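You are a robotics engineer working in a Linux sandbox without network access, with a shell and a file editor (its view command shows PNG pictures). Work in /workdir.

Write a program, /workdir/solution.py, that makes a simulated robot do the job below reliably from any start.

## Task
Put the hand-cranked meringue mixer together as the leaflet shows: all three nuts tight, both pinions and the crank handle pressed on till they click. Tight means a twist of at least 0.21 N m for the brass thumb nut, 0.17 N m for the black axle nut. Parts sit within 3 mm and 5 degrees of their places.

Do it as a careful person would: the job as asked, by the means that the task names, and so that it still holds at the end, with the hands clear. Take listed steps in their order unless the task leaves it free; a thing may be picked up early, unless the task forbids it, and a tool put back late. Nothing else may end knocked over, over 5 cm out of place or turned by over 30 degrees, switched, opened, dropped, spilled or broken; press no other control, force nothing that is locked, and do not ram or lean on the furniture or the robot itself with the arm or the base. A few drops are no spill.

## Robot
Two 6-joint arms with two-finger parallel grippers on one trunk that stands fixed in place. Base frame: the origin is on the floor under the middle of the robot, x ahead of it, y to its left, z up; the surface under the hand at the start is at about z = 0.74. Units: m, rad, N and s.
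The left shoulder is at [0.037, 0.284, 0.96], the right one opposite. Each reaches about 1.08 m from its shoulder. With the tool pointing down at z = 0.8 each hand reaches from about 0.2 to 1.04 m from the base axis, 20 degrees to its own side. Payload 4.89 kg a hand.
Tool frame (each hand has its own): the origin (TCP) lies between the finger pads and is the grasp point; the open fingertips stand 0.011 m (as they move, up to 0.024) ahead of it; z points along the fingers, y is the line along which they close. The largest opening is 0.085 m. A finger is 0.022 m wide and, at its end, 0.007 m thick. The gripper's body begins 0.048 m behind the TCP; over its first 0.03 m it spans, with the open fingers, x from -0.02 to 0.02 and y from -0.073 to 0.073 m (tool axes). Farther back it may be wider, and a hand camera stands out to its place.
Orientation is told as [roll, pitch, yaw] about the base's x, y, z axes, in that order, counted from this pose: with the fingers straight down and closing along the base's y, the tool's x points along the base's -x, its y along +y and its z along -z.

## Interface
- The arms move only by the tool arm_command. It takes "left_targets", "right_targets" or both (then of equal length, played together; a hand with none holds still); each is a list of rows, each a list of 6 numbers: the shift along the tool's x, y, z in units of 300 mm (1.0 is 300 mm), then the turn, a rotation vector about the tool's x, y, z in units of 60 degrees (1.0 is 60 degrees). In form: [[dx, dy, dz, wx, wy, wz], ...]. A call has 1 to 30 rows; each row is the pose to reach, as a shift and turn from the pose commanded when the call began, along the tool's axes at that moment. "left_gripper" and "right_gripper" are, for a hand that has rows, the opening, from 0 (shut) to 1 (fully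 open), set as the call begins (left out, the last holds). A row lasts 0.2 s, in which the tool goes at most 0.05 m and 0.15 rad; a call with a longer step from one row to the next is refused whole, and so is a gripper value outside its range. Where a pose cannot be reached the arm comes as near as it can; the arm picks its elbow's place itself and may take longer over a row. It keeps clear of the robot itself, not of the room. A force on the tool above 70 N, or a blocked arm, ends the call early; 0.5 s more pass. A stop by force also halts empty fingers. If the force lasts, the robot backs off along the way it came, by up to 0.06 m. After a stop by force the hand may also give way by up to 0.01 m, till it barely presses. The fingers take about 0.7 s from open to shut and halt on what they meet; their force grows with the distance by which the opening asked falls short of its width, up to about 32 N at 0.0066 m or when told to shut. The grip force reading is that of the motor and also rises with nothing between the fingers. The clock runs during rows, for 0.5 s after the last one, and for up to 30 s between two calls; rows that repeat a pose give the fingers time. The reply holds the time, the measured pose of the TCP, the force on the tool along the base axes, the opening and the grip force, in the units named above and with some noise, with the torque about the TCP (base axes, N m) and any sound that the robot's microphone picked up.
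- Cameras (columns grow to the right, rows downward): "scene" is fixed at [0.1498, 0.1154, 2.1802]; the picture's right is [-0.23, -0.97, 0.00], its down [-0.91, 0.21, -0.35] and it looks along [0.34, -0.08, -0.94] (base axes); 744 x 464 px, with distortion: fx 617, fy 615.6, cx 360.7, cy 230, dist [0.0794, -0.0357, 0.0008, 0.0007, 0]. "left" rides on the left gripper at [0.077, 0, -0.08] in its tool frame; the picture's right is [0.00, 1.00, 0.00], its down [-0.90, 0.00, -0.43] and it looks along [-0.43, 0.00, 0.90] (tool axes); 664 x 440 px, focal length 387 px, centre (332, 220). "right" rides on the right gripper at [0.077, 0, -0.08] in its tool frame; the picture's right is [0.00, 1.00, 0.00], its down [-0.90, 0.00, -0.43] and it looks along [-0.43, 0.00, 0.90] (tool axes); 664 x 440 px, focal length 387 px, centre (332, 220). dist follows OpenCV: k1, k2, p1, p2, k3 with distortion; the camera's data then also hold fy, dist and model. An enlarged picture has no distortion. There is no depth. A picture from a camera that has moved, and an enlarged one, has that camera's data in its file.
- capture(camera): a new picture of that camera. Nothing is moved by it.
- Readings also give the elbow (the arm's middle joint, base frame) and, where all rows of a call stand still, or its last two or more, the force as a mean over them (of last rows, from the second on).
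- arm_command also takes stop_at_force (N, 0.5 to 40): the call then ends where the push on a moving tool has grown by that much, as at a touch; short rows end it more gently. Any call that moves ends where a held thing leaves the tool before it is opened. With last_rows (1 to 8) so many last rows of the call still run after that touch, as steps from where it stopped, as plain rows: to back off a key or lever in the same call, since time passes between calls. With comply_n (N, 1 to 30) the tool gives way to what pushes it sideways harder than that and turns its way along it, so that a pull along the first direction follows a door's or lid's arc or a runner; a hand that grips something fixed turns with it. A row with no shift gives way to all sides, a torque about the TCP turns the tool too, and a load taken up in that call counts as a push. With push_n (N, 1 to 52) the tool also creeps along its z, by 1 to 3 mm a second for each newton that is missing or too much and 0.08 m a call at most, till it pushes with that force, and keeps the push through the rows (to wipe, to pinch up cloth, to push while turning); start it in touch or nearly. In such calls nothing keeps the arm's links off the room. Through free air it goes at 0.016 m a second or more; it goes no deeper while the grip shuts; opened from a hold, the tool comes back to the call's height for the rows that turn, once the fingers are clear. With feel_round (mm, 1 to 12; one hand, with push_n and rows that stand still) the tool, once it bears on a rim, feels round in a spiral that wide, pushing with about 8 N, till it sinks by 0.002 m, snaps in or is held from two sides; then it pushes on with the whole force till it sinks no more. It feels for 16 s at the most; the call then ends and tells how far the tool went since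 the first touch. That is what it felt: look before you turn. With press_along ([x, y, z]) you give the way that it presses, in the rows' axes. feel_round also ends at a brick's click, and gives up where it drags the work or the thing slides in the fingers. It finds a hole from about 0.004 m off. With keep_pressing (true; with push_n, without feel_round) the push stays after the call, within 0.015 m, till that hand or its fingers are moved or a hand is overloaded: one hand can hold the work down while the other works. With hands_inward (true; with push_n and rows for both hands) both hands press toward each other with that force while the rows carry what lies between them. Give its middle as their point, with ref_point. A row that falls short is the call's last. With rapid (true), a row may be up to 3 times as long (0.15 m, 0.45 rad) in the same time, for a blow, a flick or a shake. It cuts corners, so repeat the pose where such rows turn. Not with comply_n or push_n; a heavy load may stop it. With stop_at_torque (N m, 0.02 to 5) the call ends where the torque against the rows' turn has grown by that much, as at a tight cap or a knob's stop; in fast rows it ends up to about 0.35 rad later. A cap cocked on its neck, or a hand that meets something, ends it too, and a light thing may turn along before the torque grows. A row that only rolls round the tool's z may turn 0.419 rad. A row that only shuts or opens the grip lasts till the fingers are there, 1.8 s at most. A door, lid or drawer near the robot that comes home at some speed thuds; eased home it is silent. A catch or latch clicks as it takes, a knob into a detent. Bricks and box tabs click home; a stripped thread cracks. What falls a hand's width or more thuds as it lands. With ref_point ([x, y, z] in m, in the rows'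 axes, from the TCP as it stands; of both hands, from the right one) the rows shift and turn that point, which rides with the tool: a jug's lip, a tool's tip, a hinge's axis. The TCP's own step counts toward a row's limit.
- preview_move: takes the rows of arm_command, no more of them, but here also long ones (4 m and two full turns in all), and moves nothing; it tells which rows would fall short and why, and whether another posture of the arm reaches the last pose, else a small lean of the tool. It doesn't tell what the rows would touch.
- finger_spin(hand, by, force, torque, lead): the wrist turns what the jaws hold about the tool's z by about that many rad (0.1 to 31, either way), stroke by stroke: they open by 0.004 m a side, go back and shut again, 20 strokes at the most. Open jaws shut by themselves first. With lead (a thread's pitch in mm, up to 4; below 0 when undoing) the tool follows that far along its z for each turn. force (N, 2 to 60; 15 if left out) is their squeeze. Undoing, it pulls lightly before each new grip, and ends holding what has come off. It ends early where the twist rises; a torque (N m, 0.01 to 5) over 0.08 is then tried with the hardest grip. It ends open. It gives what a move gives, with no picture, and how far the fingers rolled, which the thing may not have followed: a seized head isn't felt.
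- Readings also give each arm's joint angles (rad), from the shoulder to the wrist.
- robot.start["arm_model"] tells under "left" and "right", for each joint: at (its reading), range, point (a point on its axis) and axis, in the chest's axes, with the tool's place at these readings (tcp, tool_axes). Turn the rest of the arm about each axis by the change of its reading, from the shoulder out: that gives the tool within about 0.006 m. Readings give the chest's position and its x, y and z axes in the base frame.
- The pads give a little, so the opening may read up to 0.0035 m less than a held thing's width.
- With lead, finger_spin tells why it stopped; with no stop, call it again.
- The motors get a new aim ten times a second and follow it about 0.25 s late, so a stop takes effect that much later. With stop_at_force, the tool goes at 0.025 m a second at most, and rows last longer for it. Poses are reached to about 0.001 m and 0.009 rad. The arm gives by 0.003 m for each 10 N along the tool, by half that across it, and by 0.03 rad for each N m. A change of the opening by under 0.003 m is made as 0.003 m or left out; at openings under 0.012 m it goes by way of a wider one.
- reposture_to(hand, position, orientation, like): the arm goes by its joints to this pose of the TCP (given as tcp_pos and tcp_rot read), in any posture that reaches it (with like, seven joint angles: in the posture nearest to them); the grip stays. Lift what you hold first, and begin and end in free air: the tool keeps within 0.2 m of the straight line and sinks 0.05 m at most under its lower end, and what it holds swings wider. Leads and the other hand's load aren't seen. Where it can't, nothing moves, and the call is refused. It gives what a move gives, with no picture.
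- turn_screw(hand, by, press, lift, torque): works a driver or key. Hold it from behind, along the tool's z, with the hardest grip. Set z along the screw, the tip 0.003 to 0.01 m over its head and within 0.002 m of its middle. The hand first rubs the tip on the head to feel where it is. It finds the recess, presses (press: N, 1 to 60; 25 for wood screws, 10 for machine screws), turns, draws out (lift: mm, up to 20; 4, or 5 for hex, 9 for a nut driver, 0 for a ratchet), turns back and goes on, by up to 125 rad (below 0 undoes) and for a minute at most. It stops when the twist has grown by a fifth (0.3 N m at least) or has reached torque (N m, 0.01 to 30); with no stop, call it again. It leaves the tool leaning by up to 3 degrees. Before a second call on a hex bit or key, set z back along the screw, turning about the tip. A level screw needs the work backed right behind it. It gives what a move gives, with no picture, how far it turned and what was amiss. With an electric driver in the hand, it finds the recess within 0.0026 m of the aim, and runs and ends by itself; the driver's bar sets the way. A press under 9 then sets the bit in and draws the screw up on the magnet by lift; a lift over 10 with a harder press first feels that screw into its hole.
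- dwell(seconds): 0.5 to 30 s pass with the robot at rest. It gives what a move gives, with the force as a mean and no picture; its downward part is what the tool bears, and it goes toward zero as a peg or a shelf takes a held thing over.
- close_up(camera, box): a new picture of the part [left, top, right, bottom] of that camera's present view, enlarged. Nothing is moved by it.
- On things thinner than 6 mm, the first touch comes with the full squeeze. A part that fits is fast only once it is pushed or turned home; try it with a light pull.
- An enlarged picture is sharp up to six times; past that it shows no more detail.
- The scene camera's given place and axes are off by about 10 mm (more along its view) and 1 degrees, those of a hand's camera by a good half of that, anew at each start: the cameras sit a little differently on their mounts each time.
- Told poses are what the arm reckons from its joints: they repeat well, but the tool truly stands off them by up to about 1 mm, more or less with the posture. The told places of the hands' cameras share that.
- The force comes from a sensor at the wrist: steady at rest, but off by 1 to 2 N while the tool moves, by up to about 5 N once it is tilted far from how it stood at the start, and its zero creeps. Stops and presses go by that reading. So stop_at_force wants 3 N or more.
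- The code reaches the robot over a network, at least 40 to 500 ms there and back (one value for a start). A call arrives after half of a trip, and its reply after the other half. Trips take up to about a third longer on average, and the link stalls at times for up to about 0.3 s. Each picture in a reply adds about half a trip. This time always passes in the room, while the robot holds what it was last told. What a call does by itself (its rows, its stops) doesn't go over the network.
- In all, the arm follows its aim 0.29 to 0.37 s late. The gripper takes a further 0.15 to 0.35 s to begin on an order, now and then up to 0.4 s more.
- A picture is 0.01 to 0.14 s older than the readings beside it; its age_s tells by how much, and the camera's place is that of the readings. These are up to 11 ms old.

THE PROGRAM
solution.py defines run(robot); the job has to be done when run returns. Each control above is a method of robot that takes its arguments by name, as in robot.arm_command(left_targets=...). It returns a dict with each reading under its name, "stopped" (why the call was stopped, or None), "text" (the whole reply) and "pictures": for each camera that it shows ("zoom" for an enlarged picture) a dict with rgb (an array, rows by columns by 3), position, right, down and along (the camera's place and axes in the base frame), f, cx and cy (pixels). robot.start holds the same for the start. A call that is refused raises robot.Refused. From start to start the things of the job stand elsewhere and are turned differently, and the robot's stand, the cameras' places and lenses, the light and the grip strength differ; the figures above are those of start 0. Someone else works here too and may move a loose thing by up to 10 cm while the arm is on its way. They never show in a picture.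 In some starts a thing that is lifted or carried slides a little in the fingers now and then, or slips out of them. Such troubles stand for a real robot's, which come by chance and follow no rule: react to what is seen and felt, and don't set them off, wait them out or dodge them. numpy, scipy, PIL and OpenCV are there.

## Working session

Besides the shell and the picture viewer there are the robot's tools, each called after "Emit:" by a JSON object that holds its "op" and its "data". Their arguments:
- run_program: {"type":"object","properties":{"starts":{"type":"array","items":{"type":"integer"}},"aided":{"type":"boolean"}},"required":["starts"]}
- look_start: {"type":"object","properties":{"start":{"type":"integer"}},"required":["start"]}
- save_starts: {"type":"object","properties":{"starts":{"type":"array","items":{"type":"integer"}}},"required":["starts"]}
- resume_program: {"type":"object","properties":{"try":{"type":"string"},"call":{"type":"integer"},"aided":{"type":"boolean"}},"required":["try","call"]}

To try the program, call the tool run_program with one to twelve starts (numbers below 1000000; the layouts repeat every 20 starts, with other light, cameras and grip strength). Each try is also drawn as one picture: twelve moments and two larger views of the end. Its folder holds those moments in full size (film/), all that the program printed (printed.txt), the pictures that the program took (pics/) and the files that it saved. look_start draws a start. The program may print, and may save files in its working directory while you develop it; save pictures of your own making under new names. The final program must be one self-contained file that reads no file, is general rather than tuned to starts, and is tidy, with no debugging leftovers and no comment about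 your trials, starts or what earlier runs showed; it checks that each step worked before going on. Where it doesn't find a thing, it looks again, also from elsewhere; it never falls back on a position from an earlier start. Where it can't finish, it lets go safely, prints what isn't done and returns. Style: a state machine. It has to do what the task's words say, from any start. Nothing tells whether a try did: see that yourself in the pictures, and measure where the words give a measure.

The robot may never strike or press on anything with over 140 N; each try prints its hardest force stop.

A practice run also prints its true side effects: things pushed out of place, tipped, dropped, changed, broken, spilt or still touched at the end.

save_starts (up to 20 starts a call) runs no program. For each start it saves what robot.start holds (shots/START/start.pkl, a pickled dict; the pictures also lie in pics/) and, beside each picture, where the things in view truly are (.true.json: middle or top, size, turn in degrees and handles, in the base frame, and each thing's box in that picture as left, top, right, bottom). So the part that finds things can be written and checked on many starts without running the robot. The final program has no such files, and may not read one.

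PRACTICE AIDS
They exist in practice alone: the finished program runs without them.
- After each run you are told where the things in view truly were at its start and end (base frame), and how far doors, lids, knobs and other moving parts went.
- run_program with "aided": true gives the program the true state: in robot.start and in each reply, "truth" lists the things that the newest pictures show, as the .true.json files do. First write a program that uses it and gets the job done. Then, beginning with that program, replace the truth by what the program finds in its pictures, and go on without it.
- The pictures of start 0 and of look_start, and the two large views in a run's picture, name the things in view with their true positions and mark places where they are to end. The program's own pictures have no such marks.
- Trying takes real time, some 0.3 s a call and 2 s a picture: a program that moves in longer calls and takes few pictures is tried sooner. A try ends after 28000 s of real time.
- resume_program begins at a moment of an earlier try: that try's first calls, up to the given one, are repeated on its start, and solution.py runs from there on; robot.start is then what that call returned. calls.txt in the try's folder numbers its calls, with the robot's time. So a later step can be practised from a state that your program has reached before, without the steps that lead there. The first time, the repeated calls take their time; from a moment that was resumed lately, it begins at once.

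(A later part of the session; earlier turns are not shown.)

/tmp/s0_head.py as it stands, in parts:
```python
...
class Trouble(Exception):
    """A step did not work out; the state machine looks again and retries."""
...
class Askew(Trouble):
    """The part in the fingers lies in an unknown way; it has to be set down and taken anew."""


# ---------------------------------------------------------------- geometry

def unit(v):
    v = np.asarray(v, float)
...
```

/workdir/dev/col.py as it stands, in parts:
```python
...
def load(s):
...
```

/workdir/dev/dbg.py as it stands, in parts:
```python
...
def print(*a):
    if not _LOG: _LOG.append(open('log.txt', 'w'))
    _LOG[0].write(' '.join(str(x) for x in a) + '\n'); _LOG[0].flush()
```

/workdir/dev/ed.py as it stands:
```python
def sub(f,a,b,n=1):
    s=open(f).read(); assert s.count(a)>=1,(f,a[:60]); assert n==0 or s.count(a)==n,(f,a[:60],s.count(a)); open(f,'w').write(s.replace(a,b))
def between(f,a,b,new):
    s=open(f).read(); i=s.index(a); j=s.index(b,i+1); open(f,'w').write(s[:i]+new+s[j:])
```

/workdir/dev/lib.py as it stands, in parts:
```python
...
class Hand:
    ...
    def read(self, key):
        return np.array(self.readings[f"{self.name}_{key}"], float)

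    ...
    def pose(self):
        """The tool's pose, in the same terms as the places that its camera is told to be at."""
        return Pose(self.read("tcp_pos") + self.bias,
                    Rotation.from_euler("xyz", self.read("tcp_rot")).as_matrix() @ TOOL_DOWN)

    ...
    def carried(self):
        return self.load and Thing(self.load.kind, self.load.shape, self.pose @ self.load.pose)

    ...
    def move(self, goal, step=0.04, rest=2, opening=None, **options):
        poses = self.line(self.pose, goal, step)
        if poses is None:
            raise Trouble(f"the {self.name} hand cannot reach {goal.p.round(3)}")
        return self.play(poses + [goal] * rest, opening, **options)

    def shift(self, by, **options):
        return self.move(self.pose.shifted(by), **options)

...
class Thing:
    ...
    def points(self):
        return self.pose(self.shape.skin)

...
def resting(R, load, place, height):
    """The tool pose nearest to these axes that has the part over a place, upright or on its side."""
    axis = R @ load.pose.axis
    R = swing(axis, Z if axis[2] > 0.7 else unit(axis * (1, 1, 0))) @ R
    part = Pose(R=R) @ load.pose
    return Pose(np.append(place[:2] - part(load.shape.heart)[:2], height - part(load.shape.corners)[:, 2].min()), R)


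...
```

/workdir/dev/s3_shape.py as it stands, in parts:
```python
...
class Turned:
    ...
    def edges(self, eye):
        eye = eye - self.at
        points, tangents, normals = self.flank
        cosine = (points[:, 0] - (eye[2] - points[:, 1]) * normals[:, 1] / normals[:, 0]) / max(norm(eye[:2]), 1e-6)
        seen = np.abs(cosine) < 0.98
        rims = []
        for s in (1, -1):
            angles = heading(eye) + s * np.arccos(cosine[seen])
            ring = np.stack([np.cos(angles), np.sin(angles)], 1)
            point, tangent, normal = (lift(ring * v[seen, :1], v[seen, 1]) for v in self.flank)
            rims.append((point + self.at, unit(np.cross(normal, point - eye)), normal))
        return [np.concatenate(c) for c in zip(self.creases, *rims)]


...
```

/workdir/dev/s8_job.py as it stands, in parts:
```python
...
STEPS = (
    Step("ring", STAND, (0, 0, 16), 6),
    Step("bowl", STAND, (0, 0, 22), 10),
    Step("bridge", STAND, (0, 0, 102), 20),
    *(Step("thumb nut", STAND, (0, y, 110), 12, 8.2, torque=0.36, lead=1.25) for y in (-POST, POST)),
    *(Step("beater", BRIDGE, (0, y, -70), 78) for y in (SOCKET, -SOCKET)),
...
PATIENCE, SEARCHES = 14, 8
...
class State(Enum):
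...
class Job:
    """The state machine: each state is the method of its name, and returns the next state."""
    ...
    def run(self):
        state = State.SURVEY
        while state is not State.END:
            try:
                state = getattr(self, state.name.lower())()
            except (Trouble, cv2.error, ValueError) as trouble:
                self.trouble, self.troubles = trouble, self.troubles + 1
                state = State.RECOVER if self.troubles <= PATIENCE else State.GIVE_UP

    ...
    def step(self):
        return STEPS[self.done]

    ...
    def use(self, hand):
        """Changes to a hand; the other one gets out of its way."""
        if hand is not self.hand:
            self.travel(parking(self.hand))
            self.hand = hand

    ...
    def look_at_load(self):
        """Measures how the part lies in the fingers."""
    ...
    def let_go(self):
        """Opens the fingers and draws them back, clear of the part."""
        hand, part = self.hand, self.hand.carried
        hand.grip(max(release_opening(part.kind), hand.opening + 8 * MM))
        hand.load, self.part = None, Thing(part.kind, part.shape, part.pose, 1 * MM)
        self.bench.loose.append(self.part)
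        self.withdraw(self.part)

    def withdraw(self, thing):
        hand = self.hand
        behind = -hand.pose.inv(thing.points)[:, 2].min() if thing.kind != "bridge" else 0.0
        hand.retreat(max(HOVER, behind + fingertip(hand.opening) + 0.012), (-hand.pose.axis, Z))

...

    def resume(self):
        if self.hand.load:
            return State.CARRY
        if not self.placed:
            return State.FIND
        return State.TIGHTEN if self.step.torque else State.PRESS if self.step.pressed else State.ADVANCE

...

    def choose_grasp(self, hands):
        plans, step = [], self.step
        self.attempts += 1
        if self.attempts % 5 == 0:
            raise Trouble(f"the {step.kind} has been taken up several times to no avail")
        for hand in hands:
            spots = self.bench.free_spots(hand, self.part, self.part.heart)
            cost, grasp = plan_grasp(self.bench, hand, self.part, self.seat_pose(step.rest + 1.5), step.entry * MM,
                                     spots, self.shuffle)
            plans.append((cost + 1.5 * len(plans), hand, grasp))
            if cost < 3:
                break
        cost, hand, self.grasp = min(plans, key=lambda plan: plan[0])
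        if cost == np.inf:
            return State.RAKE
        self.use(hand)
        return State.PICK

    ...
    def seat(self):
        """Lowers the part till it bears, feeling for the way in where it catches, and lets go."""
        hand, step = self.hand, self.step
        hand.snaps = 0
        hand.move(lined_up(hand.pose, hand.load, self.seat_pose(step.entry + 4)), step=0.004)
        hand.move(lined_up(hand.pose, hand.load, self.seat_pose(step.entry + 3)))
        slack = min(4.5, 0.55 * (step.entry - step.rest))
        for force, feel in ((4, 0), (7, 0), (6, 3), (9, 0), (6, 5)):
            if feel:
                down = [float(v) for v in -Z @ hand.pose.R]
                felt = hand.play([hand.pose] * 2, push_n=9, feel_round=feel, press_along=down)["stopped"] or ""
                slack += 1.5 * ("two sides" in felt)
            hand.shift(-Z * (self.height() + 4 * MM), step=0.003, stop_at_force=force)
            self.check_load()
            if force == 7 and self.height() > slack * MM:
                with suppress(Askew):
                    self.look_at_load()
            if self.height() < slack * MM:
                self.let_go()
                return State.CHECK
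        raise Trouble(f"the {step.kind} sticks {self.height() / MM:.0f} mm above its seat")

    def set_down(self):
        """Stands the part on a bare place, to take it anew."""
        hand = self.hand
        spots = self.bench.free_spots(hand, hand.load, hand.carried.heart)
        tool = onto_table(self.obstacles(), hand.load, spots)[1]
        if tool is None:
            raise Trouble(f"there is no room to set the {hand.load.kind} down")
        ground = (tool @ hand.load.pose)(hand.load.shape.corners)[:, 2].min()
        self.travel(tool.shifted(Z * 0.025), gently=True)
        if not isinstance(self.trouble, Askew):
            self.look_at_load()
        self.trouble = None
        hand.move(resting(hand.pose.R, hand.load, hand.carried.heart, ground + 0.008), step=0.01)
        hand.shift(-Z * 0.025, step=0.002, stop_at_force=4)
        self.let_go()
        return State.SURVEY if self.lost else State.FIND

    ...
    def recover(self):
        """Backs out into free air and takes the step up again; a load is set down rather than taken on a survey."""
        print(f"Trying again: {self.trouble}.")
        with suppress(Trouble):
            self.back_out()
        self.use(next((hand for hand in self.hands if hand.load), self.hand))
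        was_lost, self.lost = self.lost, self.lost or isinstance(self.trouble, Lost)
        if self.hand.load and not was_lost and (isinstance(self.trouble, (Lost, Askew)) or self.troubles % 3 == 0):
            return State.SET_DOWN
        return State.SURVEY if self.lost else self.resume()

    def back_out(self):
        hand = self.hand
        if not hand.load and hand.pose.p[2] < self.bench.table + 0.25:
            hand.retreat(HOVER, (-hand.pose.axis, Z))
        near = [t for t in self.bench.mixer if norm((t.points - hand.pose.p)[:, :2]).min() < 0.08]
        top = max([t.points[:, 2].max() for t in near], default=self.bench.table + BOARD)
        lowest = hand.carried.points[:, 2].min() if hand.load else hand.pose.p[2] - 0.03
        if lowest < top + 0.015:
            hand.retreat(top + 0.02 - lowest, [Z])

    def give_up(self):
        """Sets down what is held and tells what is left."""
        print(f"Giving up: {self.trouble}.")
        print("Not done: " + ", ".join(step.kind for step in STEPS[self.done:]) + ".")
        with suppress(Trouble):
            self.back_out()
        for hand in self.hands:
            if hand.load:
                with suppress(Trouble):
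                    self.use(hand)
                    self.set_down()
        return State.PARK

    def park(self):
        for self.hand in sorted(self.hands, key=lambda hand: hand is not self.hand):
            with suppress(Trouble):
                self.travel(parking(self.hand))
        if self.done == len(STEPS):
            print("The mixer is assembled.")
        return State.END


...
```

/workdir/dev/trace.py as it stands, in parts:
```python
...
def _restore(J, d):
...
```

Emit:
{"op": "run_program", "data": {"starts": [71,72,73,74,75,77,79]}}

```text
start 71: the program ran to its end; ended at 1481 s after 462 calls; force stops 0; side effects: none; picture: runs/024_start71/film.png
truly, at the start (base frame, m): beater stand middle [0.573, -0.009, 0.801], turned -94.0 degrees; bowl ring middle [0.536, 0.193, 0.757], turned 91.0 degrees; copper bowl middle [0.531, 0.357, 0.787], turned 127.0 degrees; bridge middle [0.686, 0.271, 0.786], turned -89.0 degrees; balloon beater middle [0.74, -0.132, 0.789], turned 74.0 degrees; balloon beater middle [0.548, -0.326, 0.798], turned -102.0 degrees; spacer middle [0.675, -0.124, 0.746], turned 165.0 degrees; big gear middle [0.56, -0.453, 0.761], turned -72.0 degrees; washer middle [0.645, -0.265, 0.759], turned 90.0 degrees; brass thumb nut middle [0.663, -0.219, 0.756], turned 114.0 degrees; pinion middle [0.551, -0.264, 0.755], turned 69.0 degrees; brass thumb nut middle [0.486, -0.288, 0.756], turned 134.0 degrees; pinion middle [0.645, -0.307, 0.755], turned -138.0 degrees; black axle nut middle [0.685, -0.433, 0.757], turned -1.0 degrees; crank handle middle [0.606, -0.356, 0.759], turned 38.0 degrees; drying board middle [0.62, -0.3, 0.761], turned -90.0 degrees
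truly, at the end (base frame, m): beater stand middle [0.573, -0.009, 0.801], turned -94.0 degrees; bowl ring middle [0.573, -0.009, 0.764], turned 113.0 degrees; copper bowl middle [0.573, -0.01, 0.8], turned 150.0 degrees; bridge middle [0.589, -0.01, 0.87], turned -94.0 degrees; balloon beater middle [0.576, 0.015, 0.822], turned 74.0 degrees; spacer middle [0.62, -0.012, 0.856], turned 104.0 degrees; big gear middle [0.62, -0.012, 0.877], turned -93.0 degrees; washer middle [0.62, -0.012, 0.887], turned 90.0 degrees; brass thumb nut middle [0.579, 0.077, 0.857], turned 80.0 degrees; black axle nut middle [0.619, -0.012, 0.897], turned 3.0 degrees; crank handle middle [0.651, -0.014, 0.899], turned -25.0 degrees; drying board middle [0.605, 0.269, 0.749], turned -89.0 degrees; drying board middle [0.62, -0.3, 0.761], turned -90.0 degrees
done 14/14 real 2361s cpu 138s [] 0

start 72: the program ran to its end; ended at 1470 s after 464 calls; force stops 0; side effects: none; picture: runs/024_start72/film.png
truly, at the start (base frame, m): beater stand middle [0.559, -0.021, 0.801], turned -88.0 degrees; bowl ring middle [0.477, 0.169, 0.757], turned 108.0 degrees; copper bowl middle [0.525, 0.372, 0.787], turned 1.0 degrees; bridge middle [0.664, 0.286, 0.786], turned -83.0 degrees; balloon beater middle [0.731, -0.123, 0.789], turned 7.0 degrees; balloon beater middle [0.753, -0.308, 0.798], turned -80.0 degrees; spacer middle [0.555, -0.14, 0.75], turned 0.0 degrees; big gear middle [0.514, -0.35, 0.763], turned -110.0 degrees; washer middle [0.645, -0.265, 0.759], turned 90.0 degrees; brass thumb nut middle [0.482, -0.166, 0.756], turned -34.0 degrees; pinion middle [0.669, -0.125, 0.746], turned 63.0 degrees; brass thumb nut middle [0.591, -0.242, 0.756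], turned -155.0 degrees; pinion middle [0.618, -0.312, 0.755], turned 4.0 degrees; black axle nut middle [0.651, -0.45, 0.753], turned 175.0 degrees; crank handle middle [0.741, -0.472, 0.75], turned -101.0 degrees; drying board middle [0.62, -0.3, 0.761], turned -90.0 degrees
truly, at the end (base frame, m): beater stand middle [0.559, -0.021, 0.801], turned -88.0 degrees; bowl ring middle [0.559, -0.021, 0.764], turned 62.0 degrees; copper bowl middle [0.56, -0.022, 0.8], turned -22.0 degrees; bridge middle [0.575, -0.02, 0.87], turned -88.0 degrees; balloon beater middle [0.558, 0.004, 0.822], turned 8.0 degrees; balloon beater middle [0.56, -0.045, 0.822], turned -80.0 degrees; spacer middle [0.605, -0.018, 0.856], turned -171.0 degrees; big gear middle [0.605, -0.019, 0.877], turned -87.0 degrees; washer middle [0.605, -0.019, 0.887], turned 90.0 degrees; brass thumb nut middle [0.562, -0.107, 0.857], turned -73.0 degrees; pinion middle [0.558, 0.004, 0.867], turned 2.0 degrees; brass thumb nut middle [0.556, 0.065, 0.857], turned -158.0 degrees; pinion middle [0.56, -0.045, 0.867], turned 57.0 degrees; black axle nut middle [0.605, -0.019, 0.897], turned 66.0 degrees; crank handle middle [0.636, -0.017, 0.899], turned -162.0 degrees; drying board middle [0.62, -0.3, 0.761], turned -90.0 degrees
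done 14/14 real 2438s cpu 191s [] 0

start 73: the program ran to its end; ended at 1753 s after 552 calls; force stops 0; side effects: none; picture: runs/024_start73/film.png
truly, at the start (base frame, m): beater stand middle [0.659, -0.06, 0.801], turned -94.0 degrees; bowl ring middle [0.645, 0.156, 0.757], turned 92.0 degrees; copper bowl middle [0.646, 0.296, 0.787], turned 92.0 degrees; bridge middle [0.794, 0.236, 0.786], turned -88.0 degrees; balloon beater middle [0.735, -0.238, 0.798], turned 1.0 degrees; balloon beater middle [0.834, -0.165, 0.789], turned -129.0 degrees; spacer middle [0.692, -0.348, 0.755], turned -127.0 degrees; big gear middle [0.595, -0.503, 0.761], turned -124.0 degrees; washer middle [0.74, -0.32, 0.759], turned 89.0 degrees; brass thumb nut middle [0.58, -0.369, 0.756], turned -5.0 degrees; pinion middle [0.676, -0.254, 0.755], turned 89.0 degrees; brass thumb nut middle [0.649, -0.3, 0.756], turned 90.0 degrees; pinion middle [0.788, -0.317, 0.755], turned 159.0 degrees; black axle nut middle [0.721, -0.483, 0.757], turned 171.0 degrees; crank handle middle [0.817, -0.463, 0.759], turned 107.0 degrees; drying board middle [0.713, 0.233, 0.749], turned -88.0 degrees
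truly, at the end (base frame, m): beater stand middle [0.659, -0.06, 0.801], turned -94.0 degrees; bowl ring middle [0.659, -0.06, 0.764], turned 129.0 degrees; copper bowl middle [0.66, -0.059, 0.8], turned 114.0 degrees; bridge middle [0.675, -0.06, 0.87], turned -94.0 degrees; balloon beater middle [0.662, -0.035, 0.822], turned 1.0 degrees; balloon beater middle [0.658, -0.083, 0.822], turned -127.0 degrees; big gear middle [0.705, -0.062, 0.877], turned -93.0 degrees; brass thumb nut middle [0.666, 0.026, 0.857], turned -41.0 degrees; pinion middle [0.658, -0.083, 0.867], turned 119.0 degrees; brass thumb nut middle [0.653, -0.146, 0.857], turned 48.0 degrees; pinion middle [0.662, -0.035, 0.867], turned -140.0 degrees; black axle nut middle [0.705, -0.063, 0.897], turned -37.0 degrees; crank handle middle [0.736, -0.064, 0.899], turned -44.0 degrees
done 14/14 real 2759s cpu 253s ['12:pick: the cap nut slipped out of the fingers'] 1

start 74: the program ran to its end; ended at 1595 s after 550 calls; force stops 0; side effects: none; picture: runs/024_start74/film.png
truly, at the start (base frame, m): beater stand middle [0.578, -0.019, 0.801], turned -98.0 degrees; bowl ring middle [0.545, 0.185, 0.757], turned 97.0 degrees; copper bowl middle [0.489, 0.325, 0.787], turned -104.0 degrees; bridge middle [0.739, 0.309, 0.783], turned -168.0 degrees; balloon beater middle [0.74, -0.141, 0.789], turned -129.0 degrees; balloon beater middle [0.715, -0.295, 0.798], turned 90.0 degrees; spacer middle [0.618, -0.309, 0.755], turned 31.0 degrees; big gear middle [0.524, -0.429, 0.763], turned 85.0 degrees; washer middle [0.645, -0.265, 0.759], turned 90.0 degrees; brass thumb nut middle [0.535, -0.33, 0.756], turned -50.0 degrees; pinion middle [0.547, -0.198, 0.755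], turned 12.0 degrees; brass thumb nut middle [0.477, -0.31, 0.756], turned 168.0 degrees; pinion middle [0.605, -0.241, 0.755], turned 139.0 degrees; black axle nut middle [0.605, -0.435, 0.757], turned -17.0 degrees; crank handle middle [0.727, -0.457, 0.755], turned -70.0 degrees; drying board middle [0.62, -0.3, 0.761], turned -90.0 degrees
truly, at the end (base frame, m): beater stand middle [0.578, -0.019, 0.801], turned -98.0 degrees; bowl ring middle [0.579, -0.019, 0.764], turned 120.0 degrees; copper bowl middle [0.579, -0.019, 0.8], turned -78.0 degrees; bridge middle [0.594, -0.022, 0.87], turned -98.0 degrees; balloon beater middle [0.575, -0.043, 0.822], turned -61.0 degrees; balloon beater middle [0.582, 0.005, 0.822], turned 74.0 degrees; spacer middle [0.624, -0.025, 0.856], turned 35.0 degrees; big gear middle [0.623, -0.026, 0.877], turned -88.0 degrees; brass thumb nut middle [0.59, 0.066, 0.857], turned -67.0 degrees; pinion middle [0.575, -0.043, 0.867], turned 12.0 degrees; brass thumb nut middle [0.567, -0.105, 0.857], turned 137.0 degrees; pinion middle [0.582, 0.005, 0.867], turned 124.0 degrees; black axle nut middle [0.624, -0.026, 0.897], turned -32.0 degrees; crank handle middle [0.654, -0.025, 0.899], turned -42.0 degrees; drying board middle [0.605, 0.269, 0.749], turned -83.0 degrees; drying board middle [0.62, -0.3, 0.761], turned -90.0 degrees
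done 14/14 real 2547s cpu 144s ['5:pick: the beater slipped out of the fingers'] 1

start 75: the program ran to its end; ended at 1537 s after 487 calls; force stops 0; side effects: none; picture: runs/024_start75/film.png
truly, at the start (base frame, m): beater stand middle [0.607, -0.063, 0.801], turned -92.0 degrees; bowl ring middle [0.588, 0.152, 0.757], turned 86.0 degrees; copper bowl middle [0.607, 0.314, 0.787], turned 46.0 degrees; bridge middle [0.744, 0.216, 0.786], turned -94.0 degrees; balloon beater middle [0.716, -0.377, 0.798], turned -39.0 degrees; balloon beater middle [0.803, -0.37, 0.798], turned 43.0 degrees; spacer middle [0.561, -0.363, 0.755], turned 15.0 degrees; big gear middle [0.54, -0.444, 0.763], turned 42.0 degrees; washer middle [0.695, -0.315, 0.759], turned 90.0 degrees; brass thumb nut middle [0.616, -0.341, 0.756], turned -21.0 degrees; pinion middle [0.764, -0.311, 0.755], turned -15.0 degrees; brass thumb nut middle [0.539, -0.275, 0.756], turned -129.0 degrees; pinion middle [0.64, -0.195, 0.751], turned 0.0 degrees; black axle nut middle [0.642, -0.499, 0.753], turned 74.0 degrees; crank handle middle [0.785, -0.477, 0.759], turned -162.0 degrees; drying board middle [0.663, 0.222, 0.749], turned -94.0 degrees
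truly, at the end (base frame, m): beater stand middle [0.607, -0.063, 0.801], turned -92.0 degrees; bowl ring middle [0.607, -0.063, 0.764], turned 55.0 degrees; copper bowl middle [0.607, -0.062, 0.8], turned 68.0 degrees; bridge middle [0.623, -0.064, 0.87], turned -92.0 degrees; balloon beater middle [0.608, -0.04, 0.822], turned -39.0 degrees; balloon beater middle [0.607, -0.088, 0.822], turned 43.0 degrees; spacer middle [0.653, -0.066, 0.856], turned 15.0 degrees; big gear middle [0.653, -0.065, 0.877], turned -90.0 degrees; washer middle [0.653, -0.065, 0.887], turned 91.0 degrees; brass thumb nut middle [0.61, 0.023, 0.857], turned -40.0 degrees; pinion middle [0.607, -0.088, 0.867], turned 120.0 degrees; brass thumb nut middle [0.604, -0.149, 0.857], turned -148.0 degrees; pinion middle [0.608, -0.04, 0.867], turned 160.0 degrees; black axle nut middle [0.653, -0.065, 0.897], turned -30.0 degrees; crank handle middle [0.684, -0.065, 0.899], turned -68.0 degrees; drying board middle [0.67, -0.35, 0.761], turned -90.0 degrees
done 14/14 real 2507s cpu 256s [] 0

start 77: the program ran to its end; ended at 1513 s after 476 calls; force stops 0; side effects: none; picture: runs/024_start77/film.png
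truly, at the start (base frame, m): beater stand middle [0.558, 0.094, 0.801], turned -89.0 degrees; bowl ring middle [0.492, 0.294, 0.757], turned 120.0 degrees; copper bowl middle [0.476, 0.479, 0.787], turned 143.0 degrees; bridge middle [0.698, 0.19, 0.774], turned 88.0 degrees; balloon beater middle [0.57, -0.127, 0.798], turned 162.0 degrees; balloon beater middle [0.691, -0.014, 0.789], turned -91.0 degrees; spacer middle [0.518, -0.209, 0.755], turned 152.0 degrees; big gear middle [0.554, -0.353, 0.762], turned 70.0 degrees; washer middle [0.634, -0.179, 0.759], turned 85.0 degrees; brass thumb nut middle [0.628, -0.129, 0.756], turned -161.0 degrees; pinion middle [0.524, -0.048, 0.751], turned -6.0 degrees; brass thumb nut middle [0.473, -0.176, 0.756], turned -121.0 degrees; pinion middle [0.494, -0.111, 0.755], turned 68.0 degrees; black axle nut middle [0.596, -0.261, 0.757], turned -141.0 degrees; crank handle middle [0.647, -0.256, 0.759], turned -38.0 degrees; drying board middle [0.613, 0.367, 0.749], turned -88.0 degrees
truly, at the end (base frame, m): beater stand middle [0.557, 0.094, 0.801], turned -89.0 degrees; copper bowl middle [0.558, 0.094, 0.8], turned 121.0 degrees; bridge middle [0.574, 0.094, 0.87], turned -89.0 degrees; balloon beater middle [0.557, 0.117, 0.822], turned 162.0 degrees; balloon beater middle [0.558, 0.069, 0.822], turned -91.0 degrees; big gear middle [0.604, 0.094, 0.877], turned -88.0 degrees; brass thumb nut middle [0.556, 0.18, 0.857], turned -172.0 degrees; pinion middle [0.558, 0.069, 0.867], turned -105.0 degrees; brass thumb nut middle [0.559, 0.008, 0.857], turned -132.0 degrees; pinion middle [0.557, 0.117, 0.867], turned 98.0 degrees; black axle nut middle [0.604, 0.094, 0.897], turned -138.0 degrees; crank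 handle middle [0.635, 0.095, 0.899], turned -66.0 degrees; drying board middle [0.613, 0.367, 0.749], turned -88.0 degrees; drying board middle [0.606, -0.212, 0.761], turned -95.0 degrees
done 14/14 real 2485s cpu 219s [] 0

start 79: the program ran to its end; ended at 1563 s after 445 calls; force stops 0; side effects: none; picture: runs/024_start79/film.png
truly, at the start (base frame, m): beater stand middle [0.611, 0.028, 0.801], turned -92.0 degrees; bowl ring middle [0.594, 0.217, 0.757], turned 173.0 degrees; copper bowl middle [0.521, 0.418, 0.787], turned 115.0 degrees; bridge middle [0.73, 0.296, 0.786], turned -93.0 degrees; balloon beater middle [0.765, -0.16, 0.798], turned 90.0 degrees; balloon beater middle [0.57, -0.275, 0.798], turned 124.0 degrees; spacer middle [0.752, -0.088, 0.746], turned 175.0 degrees; big gear middle [0.616, -0.367, 0.763], turned 2.0 degrees; washer middle [0.695, -0.215, 0.759], turned 90.0 degrees; brass thumb nut middle [0.701, -0.164, 0.756], turned -178.0 degrees; pinion middle [0.618, -0.115, 0.755], turned 9.0 degrees; brass thumb nut middle [0.565, -0.215, 0.756], turned 90.0 degrees; pinion middle [0.675, -0.253, 0.755], turned 78.0 degrees; black axle nut middle [0.813, -0.365, 0.757], turned 134.0 degrees; crank handle middle [0.716, -0.34, 0.759], turned 66.0 degrees; drying board middle [0.67, -0.25, 0.761], turned -90.0 degrees
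truly, at the end (base frame, m): beater stand middle [0.611, 0.028, 0.801], turned -93.0 degrees; bowl ring middle [0.611, 0.028, 0.764], turned 128.0 degrees; copper bowl middle [0.611, 0.029, 0.8], turned 139.0 degrees; bridge middle [0.627, 0.027, 0.87], turned -93.0 degrees; balloon beater middle [0.612, 0.051, 0.822], turned 90.0 degrees; balloon beater middle [0.61, 0.003, 0.822], turned 127.0 degrees; spacer middle [0.656, 0.025, 0.856], turned 85.0 degrees; big gear middle [0.657, 0.026, 0.877], turned -90.0 degrees; washer middle [0.657, 0.025, 0.887], turned 90.0 degrees; brass thumb nut middle [0.615, 0.114, 0.857], turned 141.0 degrees; pinion middle [0.61, 0.003, 0.867], turned 86.0 degrees; brass thumb nut middle [0.607, -0.058, 0.857], turned 6.0 degrees; pinion middle [0.612, 0.051, 0.867], turned 63.0 degrees; black axle nut middle [0.657, 0.025, 0.897], turned 105.0 degrees; crank handle middle [0.688, 0.026, 0.899], turned -24.0 degrees; drying board middle [0.649, 0.3, 0.749], turned -93.0 degrees
done 14/14 real 2465s cpu 139s ['8:carry: no clear way for the right hand to [0.612 0.005 0.912]'] 1
```

View /workdir/runs/024_start71/film.png

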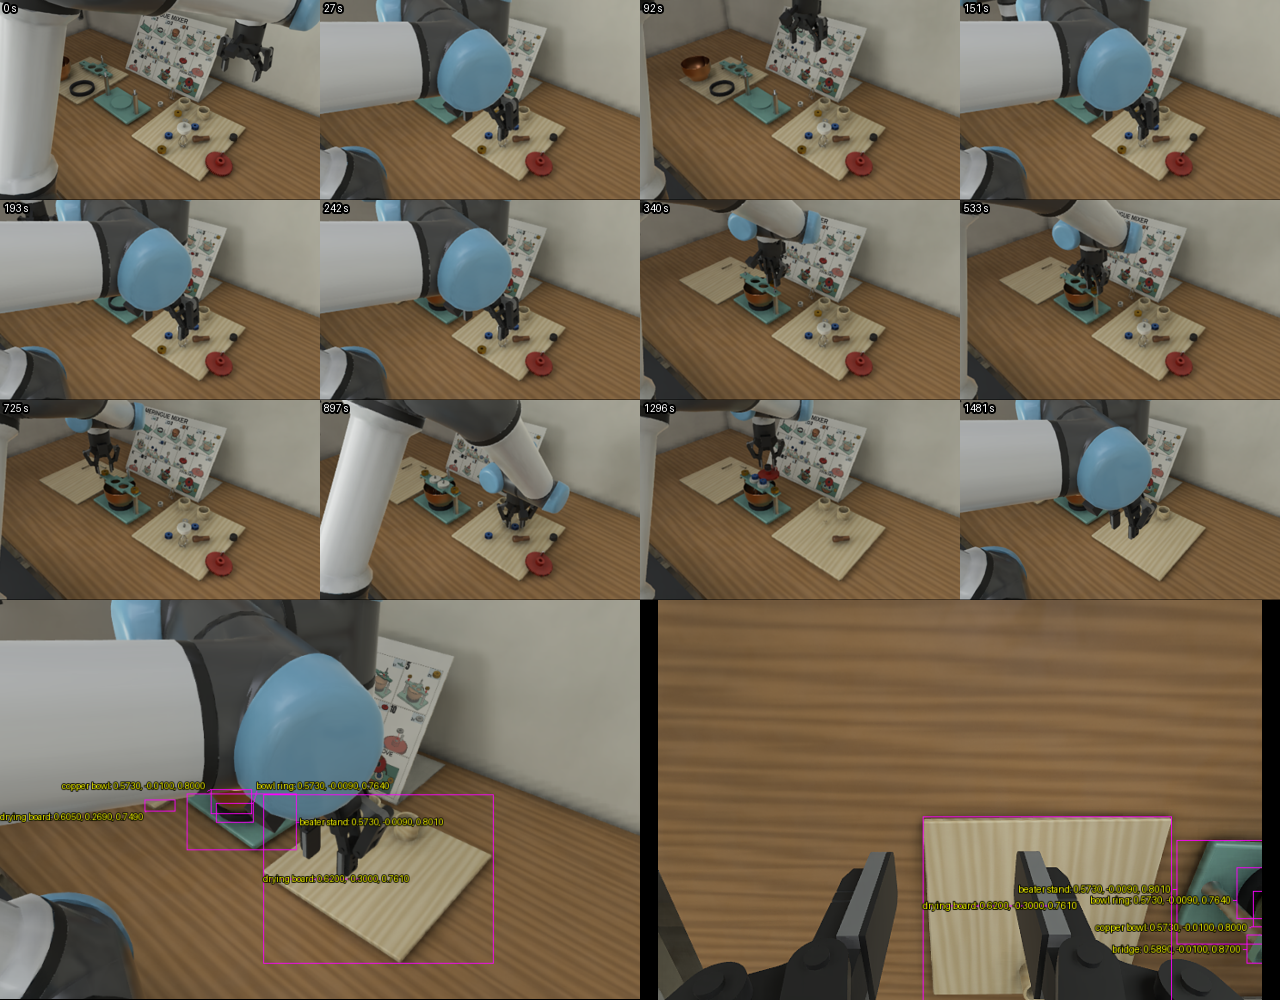

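```bash
cd /workdir && python3 - <<'E'
import cv2,numpy as np,glob
ims=[]
for s in (71,77):
    d=f'runs/024_start{s}/'
    g=sorted(glob.glob(d+'o*_ref_gear.jpg')); b=sorted(glob.glob(d+'o*_ref_bridge.jpg')); w=sorted(glob.glob(d+'o*_find_bowl.jpg'))
    ims+= [cv2.imread(x) for x in (w[-1], b[-1], g[-3])]
ims=[cv2.resize(i,(600,398)) for i in ims]
cv2.imwrite('v/a.png',np.vstack([np.hstack(ims[:3]),np.hstack(ims[3:])]))
E
grep -c snap runs/024_start71/log.txt; sed -n '/FIND pinion (8)/,/ADVANCE pinion (8)/p' runs/024_start79/log.txt | cut -c1-200
```

```text
3
[970s #271] FIND pinion (8) right
    o066_find_pinion s=0.94 c=0.79 n=549 at=[617.7, -114.8, 754.5] tilt=180 d=[-0.0, -0.3, 0.3]
    grasp right pitch=9 lean=9 yaw=-30 h=[11.0, 5.5] o=0.037 cpu=28
[982s #276] PICK pinion (8) right
    #279 arm_command {'stop_at_force': np.float64(7.0276626973017065)} p=[626.1, -119.8, 821.8] F=[-0.4, -0.2, 0.8] o=0.0367  
    o068_ref_pinion s=0.97 c=0.69 n=274 d=[-0.2, 0.2, 0.4] r=[-0.3, -0.0, -0.1]
    #282 arm_command {'stop_at_force': 5} p=[619.9, -116.2, 777.2] F=[-0.2, -0.3, 0.5] o=0.0367  
    o069_hand_pinion s=0.95 c=0.70 n=199 d=[0.1, 0.1, 0.1] r=[0.2, -0.1, -0.2] heart=[-0.8, 0.1, 23.0] pitch=9.1 o=0.0224
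[1030s #285] CARRY pinion (8) right
  !! Trouble no clear way for the right hand to [0.612 0.005 0.912]
[1030s #285] RECOVER pinion (8) right
Trying again: no clear way for the right hand to [0.612 0.005 0.912].
[1036s #286] CARRY pinion (8) right
    #288 arm_command {'stop_at_force': np.float64(7.006904153238144)} p=[611.3, 5.5, 911.8] F=[-0.6, -0.7, 0.0] o=0.0224   load=[-0.5, 0.2, 21.7]
    o070_hand_pinion s=0.96 c=0.82 n=199 d=[0.1, 0.1, 0.0] r=[0.1, -0.2, -0.3] heart=[-0.8, 0.1, 22.9] pitch=9.2 o=0.0224
    o071_ref_beater s=0.90 c=0.87 n=114 d=[-0.1, -0.5, -0.0] r=[-0.0, -0.0, 0.0]
[1042s #290] SEAT pinion (8) right
    #293 arm_command {'stop_at_force': 4} p=[611.9, 4.4, 889.9] F=[-0.9, -0.3, 0.2] o=0.0224 stopped in row 7 (right hand): the force on the tool changed by as muc  load=[0.1, -0.7, -0.1]
[1054s #295] CHECK pinion (8) right
    o072_ref_pinion s=0.96 c=0.82 n=264 d=[-0.2, -0.4, -0.2] r=[-0.1, 0.2, 0.1]
[1054s #296] PRESS pinion (8) right
    #298 arm_command {'stop_at_force': np.float64(9.41994301511692)} p=[609.5, 3.2, 923.0] F=[-0.6, -0.5, 0.1] o=0.0112  
    #300 arm_command {'stop_at_force': 4} p=[609.2, 3.2, 897.4] F=[-0.6, -0.1, 0.6] o=0.0112 stopped in row 9 (right hand): the force on the tool changed by as muc 
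    #301 arm_command {'push_n': 12} p=[610.4, 3.4, 897.4] F=[-0.3, -0.4, 12.1] o=0.0116  
    #302 arm_command {'push_n': 20} p=[610.6, 3.5, 897.3] F=[-1.4, -1.7, 19.9] o=0.0116  
    #303 arm_command {'push_n': 28} p=[610.6, 3.2, 896.1] F=[-3.8, -3.0, 28.3] o=0.0116  ['heard: snap']
    o073_ref_beater s=0.92 c=0.87 n=149 d=[0.4, -0.3, -0.2] r=[0.1, 0.3, -0.0]
    o074_ref_pinion s=0.96 c=0.86 n=270 d=[0.0, 0.0, 0.6] r=[-0.0, 0.1, 1.5]
[1079s #308] ADVANCE pinion (8) right
```

View /workdir/v/a.png

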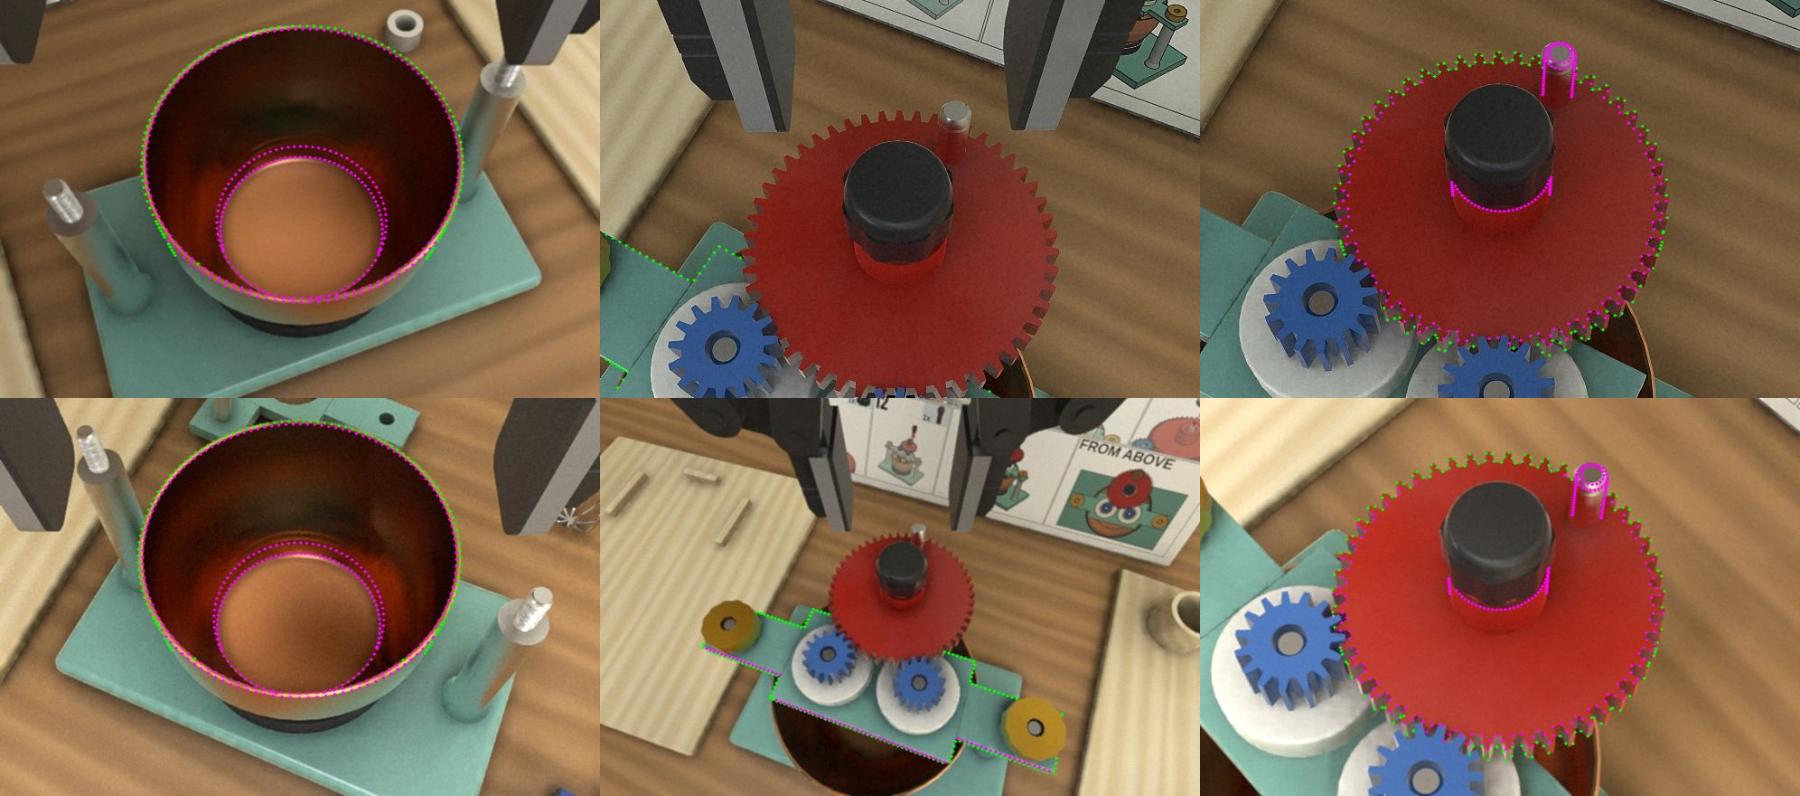

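```bash
cd /workdir; sed -n 1,95p dev/s3_shape.py; python3 - <<'E'
import ast,re,collections
src=open('/workdir/dev/lib.py').read(); t=ast.parse(src)
names=set()
for n in ast.walk(t):
    if isinstance(n,(ast.FunctionDef,ast.ClassDef)): names.add(n.name)
    elif isinstance(n,ast.Name) and isinstance(n.ctx,ast.Store): names.add(n.id)
    elif isinstance(n,ast.Attribute) and isinstance(n.ctx,ast.Store): names.add(n.attr)
    elif isinstance(n,ast.alias): names.add(n.asname or n.name)
    elif isinstance(n,ast.arg): names.add(n.arg)
c=collections.Counter(re.findall(r'\w+',src))
print([n for n in names if c[n]<2]); print(max(map(len,src.split('\n'))))
E
grep -n "#" dev/lib.py | grep -v -- "-----"
```

```text
# ---------------------------------------------------------------- shapes

def circle(radius, count=48, at=(0, 0)):
    angles = np.arange(count) * 2 * np.pi / count
    return np.stack([at[0] + radius * np.cos(angles), at[1] + radius * np.sin(angles)], 1)


def lobed(outer, inner, count):
    angles = np.arange(count * 6) * np.pi / 3 / count
    radii = (outer + inner) / 2 + (outer - inner) / 2 * np.cos(count * angles)
    return circle(1, count * 6) * radii[:, None]


def toothed(tip, root, count, tip_width, root_width):
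    tooth = np.array([[root, -root_width / 2], [tip, -tip_width / 2], [tip, tip_width / 2], [root, root_width / 2]])
    return np.concatenate([tooth @ turn(Z * 2 * np.pi * k / count)[:2, :2].T for k in range(count)])


def lift(flat, height):
    return np.column_stack([flat, np.broadcast_to(height, len(flat))])


class Region:
    """A flat outline with holes, as a fine raster for inside tests."""

    CELL = 0.1 * MM

    def __init__(self, loops):
        self.origin = loops[0].min(0) - 2 * self.CELL
        cells = [np.round((loop - self.origin) / self.CELL).astype(np.int32) for loop in loops]
        self.raster = np.zeros(cells[0].max(0)[::-1] + 3, np.uint8)
        cv2.fillPoly(self.raster, cells, 1)

    def contains(self, u, v):
        column = np.clip((u - self.origin[0]) / self.CELL + 0.5, 0, self.raster.shape[1] - 1).astype(int)
        row = np.clip((v - self.origin[1]) / self.CELL + 0.5, 0, self.raster.shape[0] - 1).astype(int)
        return self.raster[row, column] > 0


def along_loop(loop, spacing):
    """Evenly spaced points on a counter-clockwise loop, with their tangents and outward normals."""
    sides = np.roll(loop, -1, 0) - loop
    ends = np.cumsum(norm(sides))
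    stations = (np.arange(int(ends[-1] / spacing)) + 0.5) * spacing
    side = np.searchsorted(ends, stations)
    tangents = unit(sides)[side]
    points = loop[side] + sides[side] - tangents * (ends[side] - stations)[:, None]
    return points, tangents, tangents[:, ::-1] * (1, -1)


class Prism:
    """An upright extrusion of an outline with holes (mm)."""

    def __init__(self, outline, low, high, holes=(), spacing=1.0, painted=True):
        loops = [np.array(outline, float) * MM] + [np.array(hole, float)[::-1] * MM for hole in holes]
        self.low, self.high, self.painted = low * MM, high * MM, painted
        self.region, self.loop = Region(loops), loops[0]
        points, tangents, normals = (np.concatenate(c) for c in zip(*(along_loop(l, spacing * MM) for l in loops)))
        self.creases = [np.concatenate(c) for c in zip(*(
            (lift(points, z), lift(tangents, 0), unit(lift(normals, up)))
            for z, up in ((self.low, -1), (self.high, 1))))]
        hull = cv2.convexHull((self.loop / MM).astype(np.float32))[:, 0] * MM
        hull = hull[::max(1, len(hull) // 32)]
        self.corners = np.concatenate([lift(hull, self.low), lift(hull, self.high)])
        self.heights = np.linspace(self.low, self.high, int((high - low) / spacing) + 2)[1:-1]

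    def contains(self, q):
        return (q[..., 2] > self.low) & (q[..., 2] < self.high) & self.region.contains(q[..., 0], q[..., 1])

    def surface(self, spacing):
        rim = along_loop(self.loop, spacing)[0]
        low, high = self.loop.min(0), self.loop.max(0)
        face = np.mgrid[low[0]:high[0]:spacing, low[1]:high[1]:spacing].reshape(2, -1).T
        face = face[self.region.contains(*face.T)]
        heights = np.linspace(self.low, self.high, int((self.high - self.low) / spacing) + 2)
        return np.concatenate([lift(rim, z) for z in heights] + [lift(face, z) for z in (self.low, self.high)])

    def edges(self, eye):
        sight = unit(self.loop - eye[:2])
        across = unit(-eye[:2])[::-1] * (1, -1)
        rows = (len(self.heights), 1)
        rims = [(lift(np.tile(self.loop[np.argmax(sight @ across * s)], rows), self.heights),
                 np.tile(Z, rows), np.tile([*across * s, 0], rows)) for s in (1, -1)]
        return [np.concatenate(c) for c in zip(self.creases, *rims)]


class Turned:
    """A body of revolution from its counter-clockwise (radius, height) profile (mm)."""

    def __init__(self, profile, at=(0, 0), spacing=1.0, painted=True):
        loop = np.array(profile, float) * MM
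        self.loop, self.at, self.painted = loop, np.array([*at, 0.0]) * MM, painted
        self.region = Region([np.where(loop[:, :1] > 0, loop, loop - (MM, 0))])
        points, tangents, normals = along_loop(loop, spacing * MM)
['__matmul__', 'advance', 'check', 'tighten', 'pick', 'recover', 'park', 'tangent', '__call__', 'press', 'carry', 'find', 'give_up']
120
765:# Log colours against the table's wood: brightness, red over green, green over blue, and redness beyond wood's.
1674:# Hosts are counted as the mixer grows: the stand is 0, the first step's part 1.
```

```bash
cd /workdir/dev && cat > a.py <<'E'
from ed import *
sub('s3_shape.py','point, tangent, normal = (lift','point, _, normal = (lift')
sub('s0_head.py','''set down and taken anew."""

''','''set down and taken anew."""


SETBACKS = (Trouble, cv2.error, ValueError)

''')
f='s8_job.py'
sub(f,'''            except (Trouble, cv2.error, ValueError) as trouble:
''','''            except SETBACKS as trouble:
                print(f"Setback: {trouble}.")
''')
sub(f,'''        print(f"Trying again: {self.trouble}.")
''','')
sub(f,'''        if not isinstance(self.trouble, Askew):
            self.look_at_load()
        self.trouble = None
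        hand.move(resting(hand.pose.R, hand.load, hand.carried.heart, ground + 0.008), step=0.01)
        hand.shift(-Z * 0.025, step=0.002, stop_at_force=4)
        self.let_go()
''','''        with suppress(Askew):
            self.look_at_load()
        hand.move(resting(hand.pose.R, hand.load, hand.carried.heart, ground + 0.008), step=0.01)
        self.put_down()
''')
sub(f,'''    def withdraw(self, thing):''','''    def put_down(self):
        """Lowers the part till it bears on whatever is under it, and lets go."""
        over_table = self.hand.carried.points[:, 2].min() - self.bench.table
        self.hand.shift(-Z * (over_table + 0.017), step=0.002, stop_at_force=4)
        self.let_go()

    def withdraw(self, thing):''')
between(f,'    def give_up(self):','    def park(self):','''    def give_up(self):
        """Tells what is left, and sets down what is held: on a bare place, or failing that where it is."""
        print("Not done: " + ", ".join(step.kind for step in STEPS[self.done:]) + ".")
        with suppress(*SETBACKS):
            self.back_out()
        for hand, release in itertools.product(self.hands, (self.set_down, self.put_down)):
            if hand.load:
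                with suppress(*SETBACKS):
                    self.use(hand)
                    release()
        return State.PARK

''')
sub(f,'''    def park(self):
        for self.hand in sorted(self.hands, key=lambda hand: hand is not self.hand):
            with suppress(Trouble):
''','''    def park(self):
        """Takes both hands clear of the work."""
        for self.hand in sorted(self.hands, key=lambda hand: hand is not self.hand):
            with suppress(*SETBACKS):
''')
sub(f,'''    def resume(self):
''','''    def resume(self):
        """The state that takes the present step on from where it stands."""
''')
sub(f,'''    def choose_grasp(self, hands):
''','''    def choose_grasp(self, hands):
        """Plans the grasp, with the first of the hands unless the other does it much better."""
''')
sub(f,'''    def back_out(self):
''','''    def back_out(self):
        """Draws the hand back, and up till it and its load are over the mixer's parts nearby."""
''')
E
python3 a.py && cd .. && cat > dev/t_x.py <<'E'

def run(robot):
    global PATIENCE
    RUN,N,S='019_start76',605,16
    robot.start['pictures']={n:robot.capture(camera=n)['pictures'][n] for n in ('left','right')}
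    if 'arm_model' not in robot.start: robot.start['arm_model']=pickle.load(open(f'/workdir/shots/{S}/start.pkl','rb'))['arm_model']
    J=Job(robot); _restore(J,pickle.load(open(f'/workdir/runs/{RUN}/state{N:04d}.pkl','rb'))); J.lost=False
    Job.survey0=Job.survey
    first=[1]
    def survey(self):
        if first: first.pop(); return State.FIND
        return self.survey0()
    Job.survey=survey
    seat=Job.seat; todo=[1]
    def failing(self):
        if todo: todo.pop(); self.troubles=99; raise Trouble('injected')
        return seat(self)
    Job.seat=failing
    try:
        J.run()
        builtins.print(f'done {J.done}/14', _TROUBLES, [h.load for h in J.hands])
        J.troubles=J.searches=J.attempts=0; J.lost=False; first.append(1); todo.append(1)
        sd=Job.set_down
        def no_room(self): raise ValueError('injected')
        carry=Job.carry
        def early(self): self.troubles=99; raise Trouble('injected')
        Job.set_down=no_room; Job.carry=early
        J.run()
        builtins.print(f'done {J.done}/14', _TROUBLES, [h.load for h in J.hands])
        Job.set_down=sd; Job.carry=carry; todo.clear(); J.troubles=J.searches=J.attempts=0; first.append(1)
        J.run()
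        builtins.print(f'done {J.done}/14', _TROUBLES, [h.load for h in J.hands])
    except Exception: builtins.print(traceback.format_exc()[-900:])
E
dev/build.sh dev/dbg.py dev/trace.py dev/t_x.py
```

```text
(no output)
```

Emit:
{"op": "resume_program", "data": {"try": "019_start76", "call": 605}}

```text
start 76: the program ran to its end; ended at 2675 s after 352 calls; force stops 0; side effects: none; picture: runs/025_start76/film.png
truly, at the start (base frame, m): beater stand middle [0.605, 0.03, 0.801], turned -90.0 degrees; bowl ring middle [0.546, 0.225, 0.757], turned 152.0 degrees; copper bowl middle [0.588, 0.44, 0.787], turned 101.0 degrees; bridge middle [0.725, 0.301, 0.786], turned -93.0 degrees; balloon beater middle [0.779, -0.044, 0.759], turned 8.0 degrees; balloon beater middle [0.802, -0.238, 0.798], turned -143.0 degrees; spacer middle [0.603, -0.164, 0.755], turned 123.0 degrees; big gear middle [0.588, -0.381, 0.763], turned -143.0 degrees; washer middle [0.695, -0.215, 0.759], turned 90.0 degrees; brass thumb nut middle [0.623, -0.257, 0.756], turned 39.0 degrees; pinion middle [0.705, -0.075, 0.746], turned 153.0 degrees; brass thumb nut middle [0.612, -0.121, 0.756], turned -10.0 degrees; pinion middle [0.704, -0.261, 0.755], turned 12.0 degrees; black axle nut middle [0.773, -0.399, 0.753], turned 19.0 degrees; crank handle middle [0.871, -0.403, 0.75], turned -60.0 degrees; drying board middle [0.644, 0.306, 0.749], turned -93.0 degrees
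truly, at the end (base frame, m): beater stand middle [0.605, 0.03, 0.801], turned -90.0 degrees; bowl ring middle [0.605, 0.03, 0.764], turned 107.0 degrees; copper bowl middle [0.605, 0.031, 0.8], turned 78.0 degrees; bridge middle [0.621, 0.03, 0.87], turned -90.0 degrees; balloon beater middle [0.605, 0.006, 0.822], turned -17.0 degrees; balloon beater middle [0.605, 0.054, 0.822], turned -145.0 degrees; big gear middle [0.651, 0.03, 0.877], turned -88.0 degrees; brass thumb nut middle [0.605, -0.056, 0.857], turned 17.0 degrees; pinion middle [0.605, 0.006, 0.867], turned 77.0 degrees; brass thumb nut middle [0.605, 0.116, 0.857], turned 93.0 degrees; pinion middle [0.605, 0.054, 0.867], turned 42.0 degrees; black axle nut middle [0.651, 0.03, 0.897], turned -80.0 degrees; crank handle middle [0.524, -0.231, 0.757], turned -104.0 degrees; drying board middle [0.644, 0.306, 0.749], turned -93.0 degrees; drying board middle [0.67, -0.25, 0.761], turned -90.0 degrees
done 13/14 ['13:rake: there was no room to grasp the handle', '13:find: the handle is not where it was'] [None, None]
done 13/14 ['13:rake: there was no room to grasp the handle', '13:find: the handle is not where it was'] [None, None]
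done 13/14 ['13:rake: there was no room to grasp the handle', '13:find: the handle is not where it was', '13:find: the handle is not where it was', '13:pick: no clear way for the right hand to [ 0.462 -0.224  0.801]', '13:pick: no clear way for the right hand to [ 0.462 -0.225  0.801]', '13:pick: no clear way for the right hand to [ 0.462 -0.225  0.801]', '13:pick: no clear way for the right hand to [ 0.462 -0.225  0.801]', '13:find: the handle has been taken up several times to no avail', '13:pick: no clear way for the right hand to [ 0.462 -0.225  0.801]', '13:pick: no clear way for the right hand to [ 0.462 -0.225  0.801]', '13:pick: no clear way for the right hand to [ 0.462 -0.225  0.801]', '13:pick: no clear way for the right hand to [ 0.462 -0.225  0.801]', '13:find: the handle has been taken up several times to no avail', '13:pick: no clear way for the right hand to [ 0.462 -0.225  0.802]', '13:pick: no clear way for the right hand to [ 0.462 -0.225  0.801]', '13:pick: no clear way for the right hand to [ 0.462 -0.225  0.801]', '13:pick: no clear way for the right hand to [ 0.462 -0.225  0.801]'] [None, None]
```

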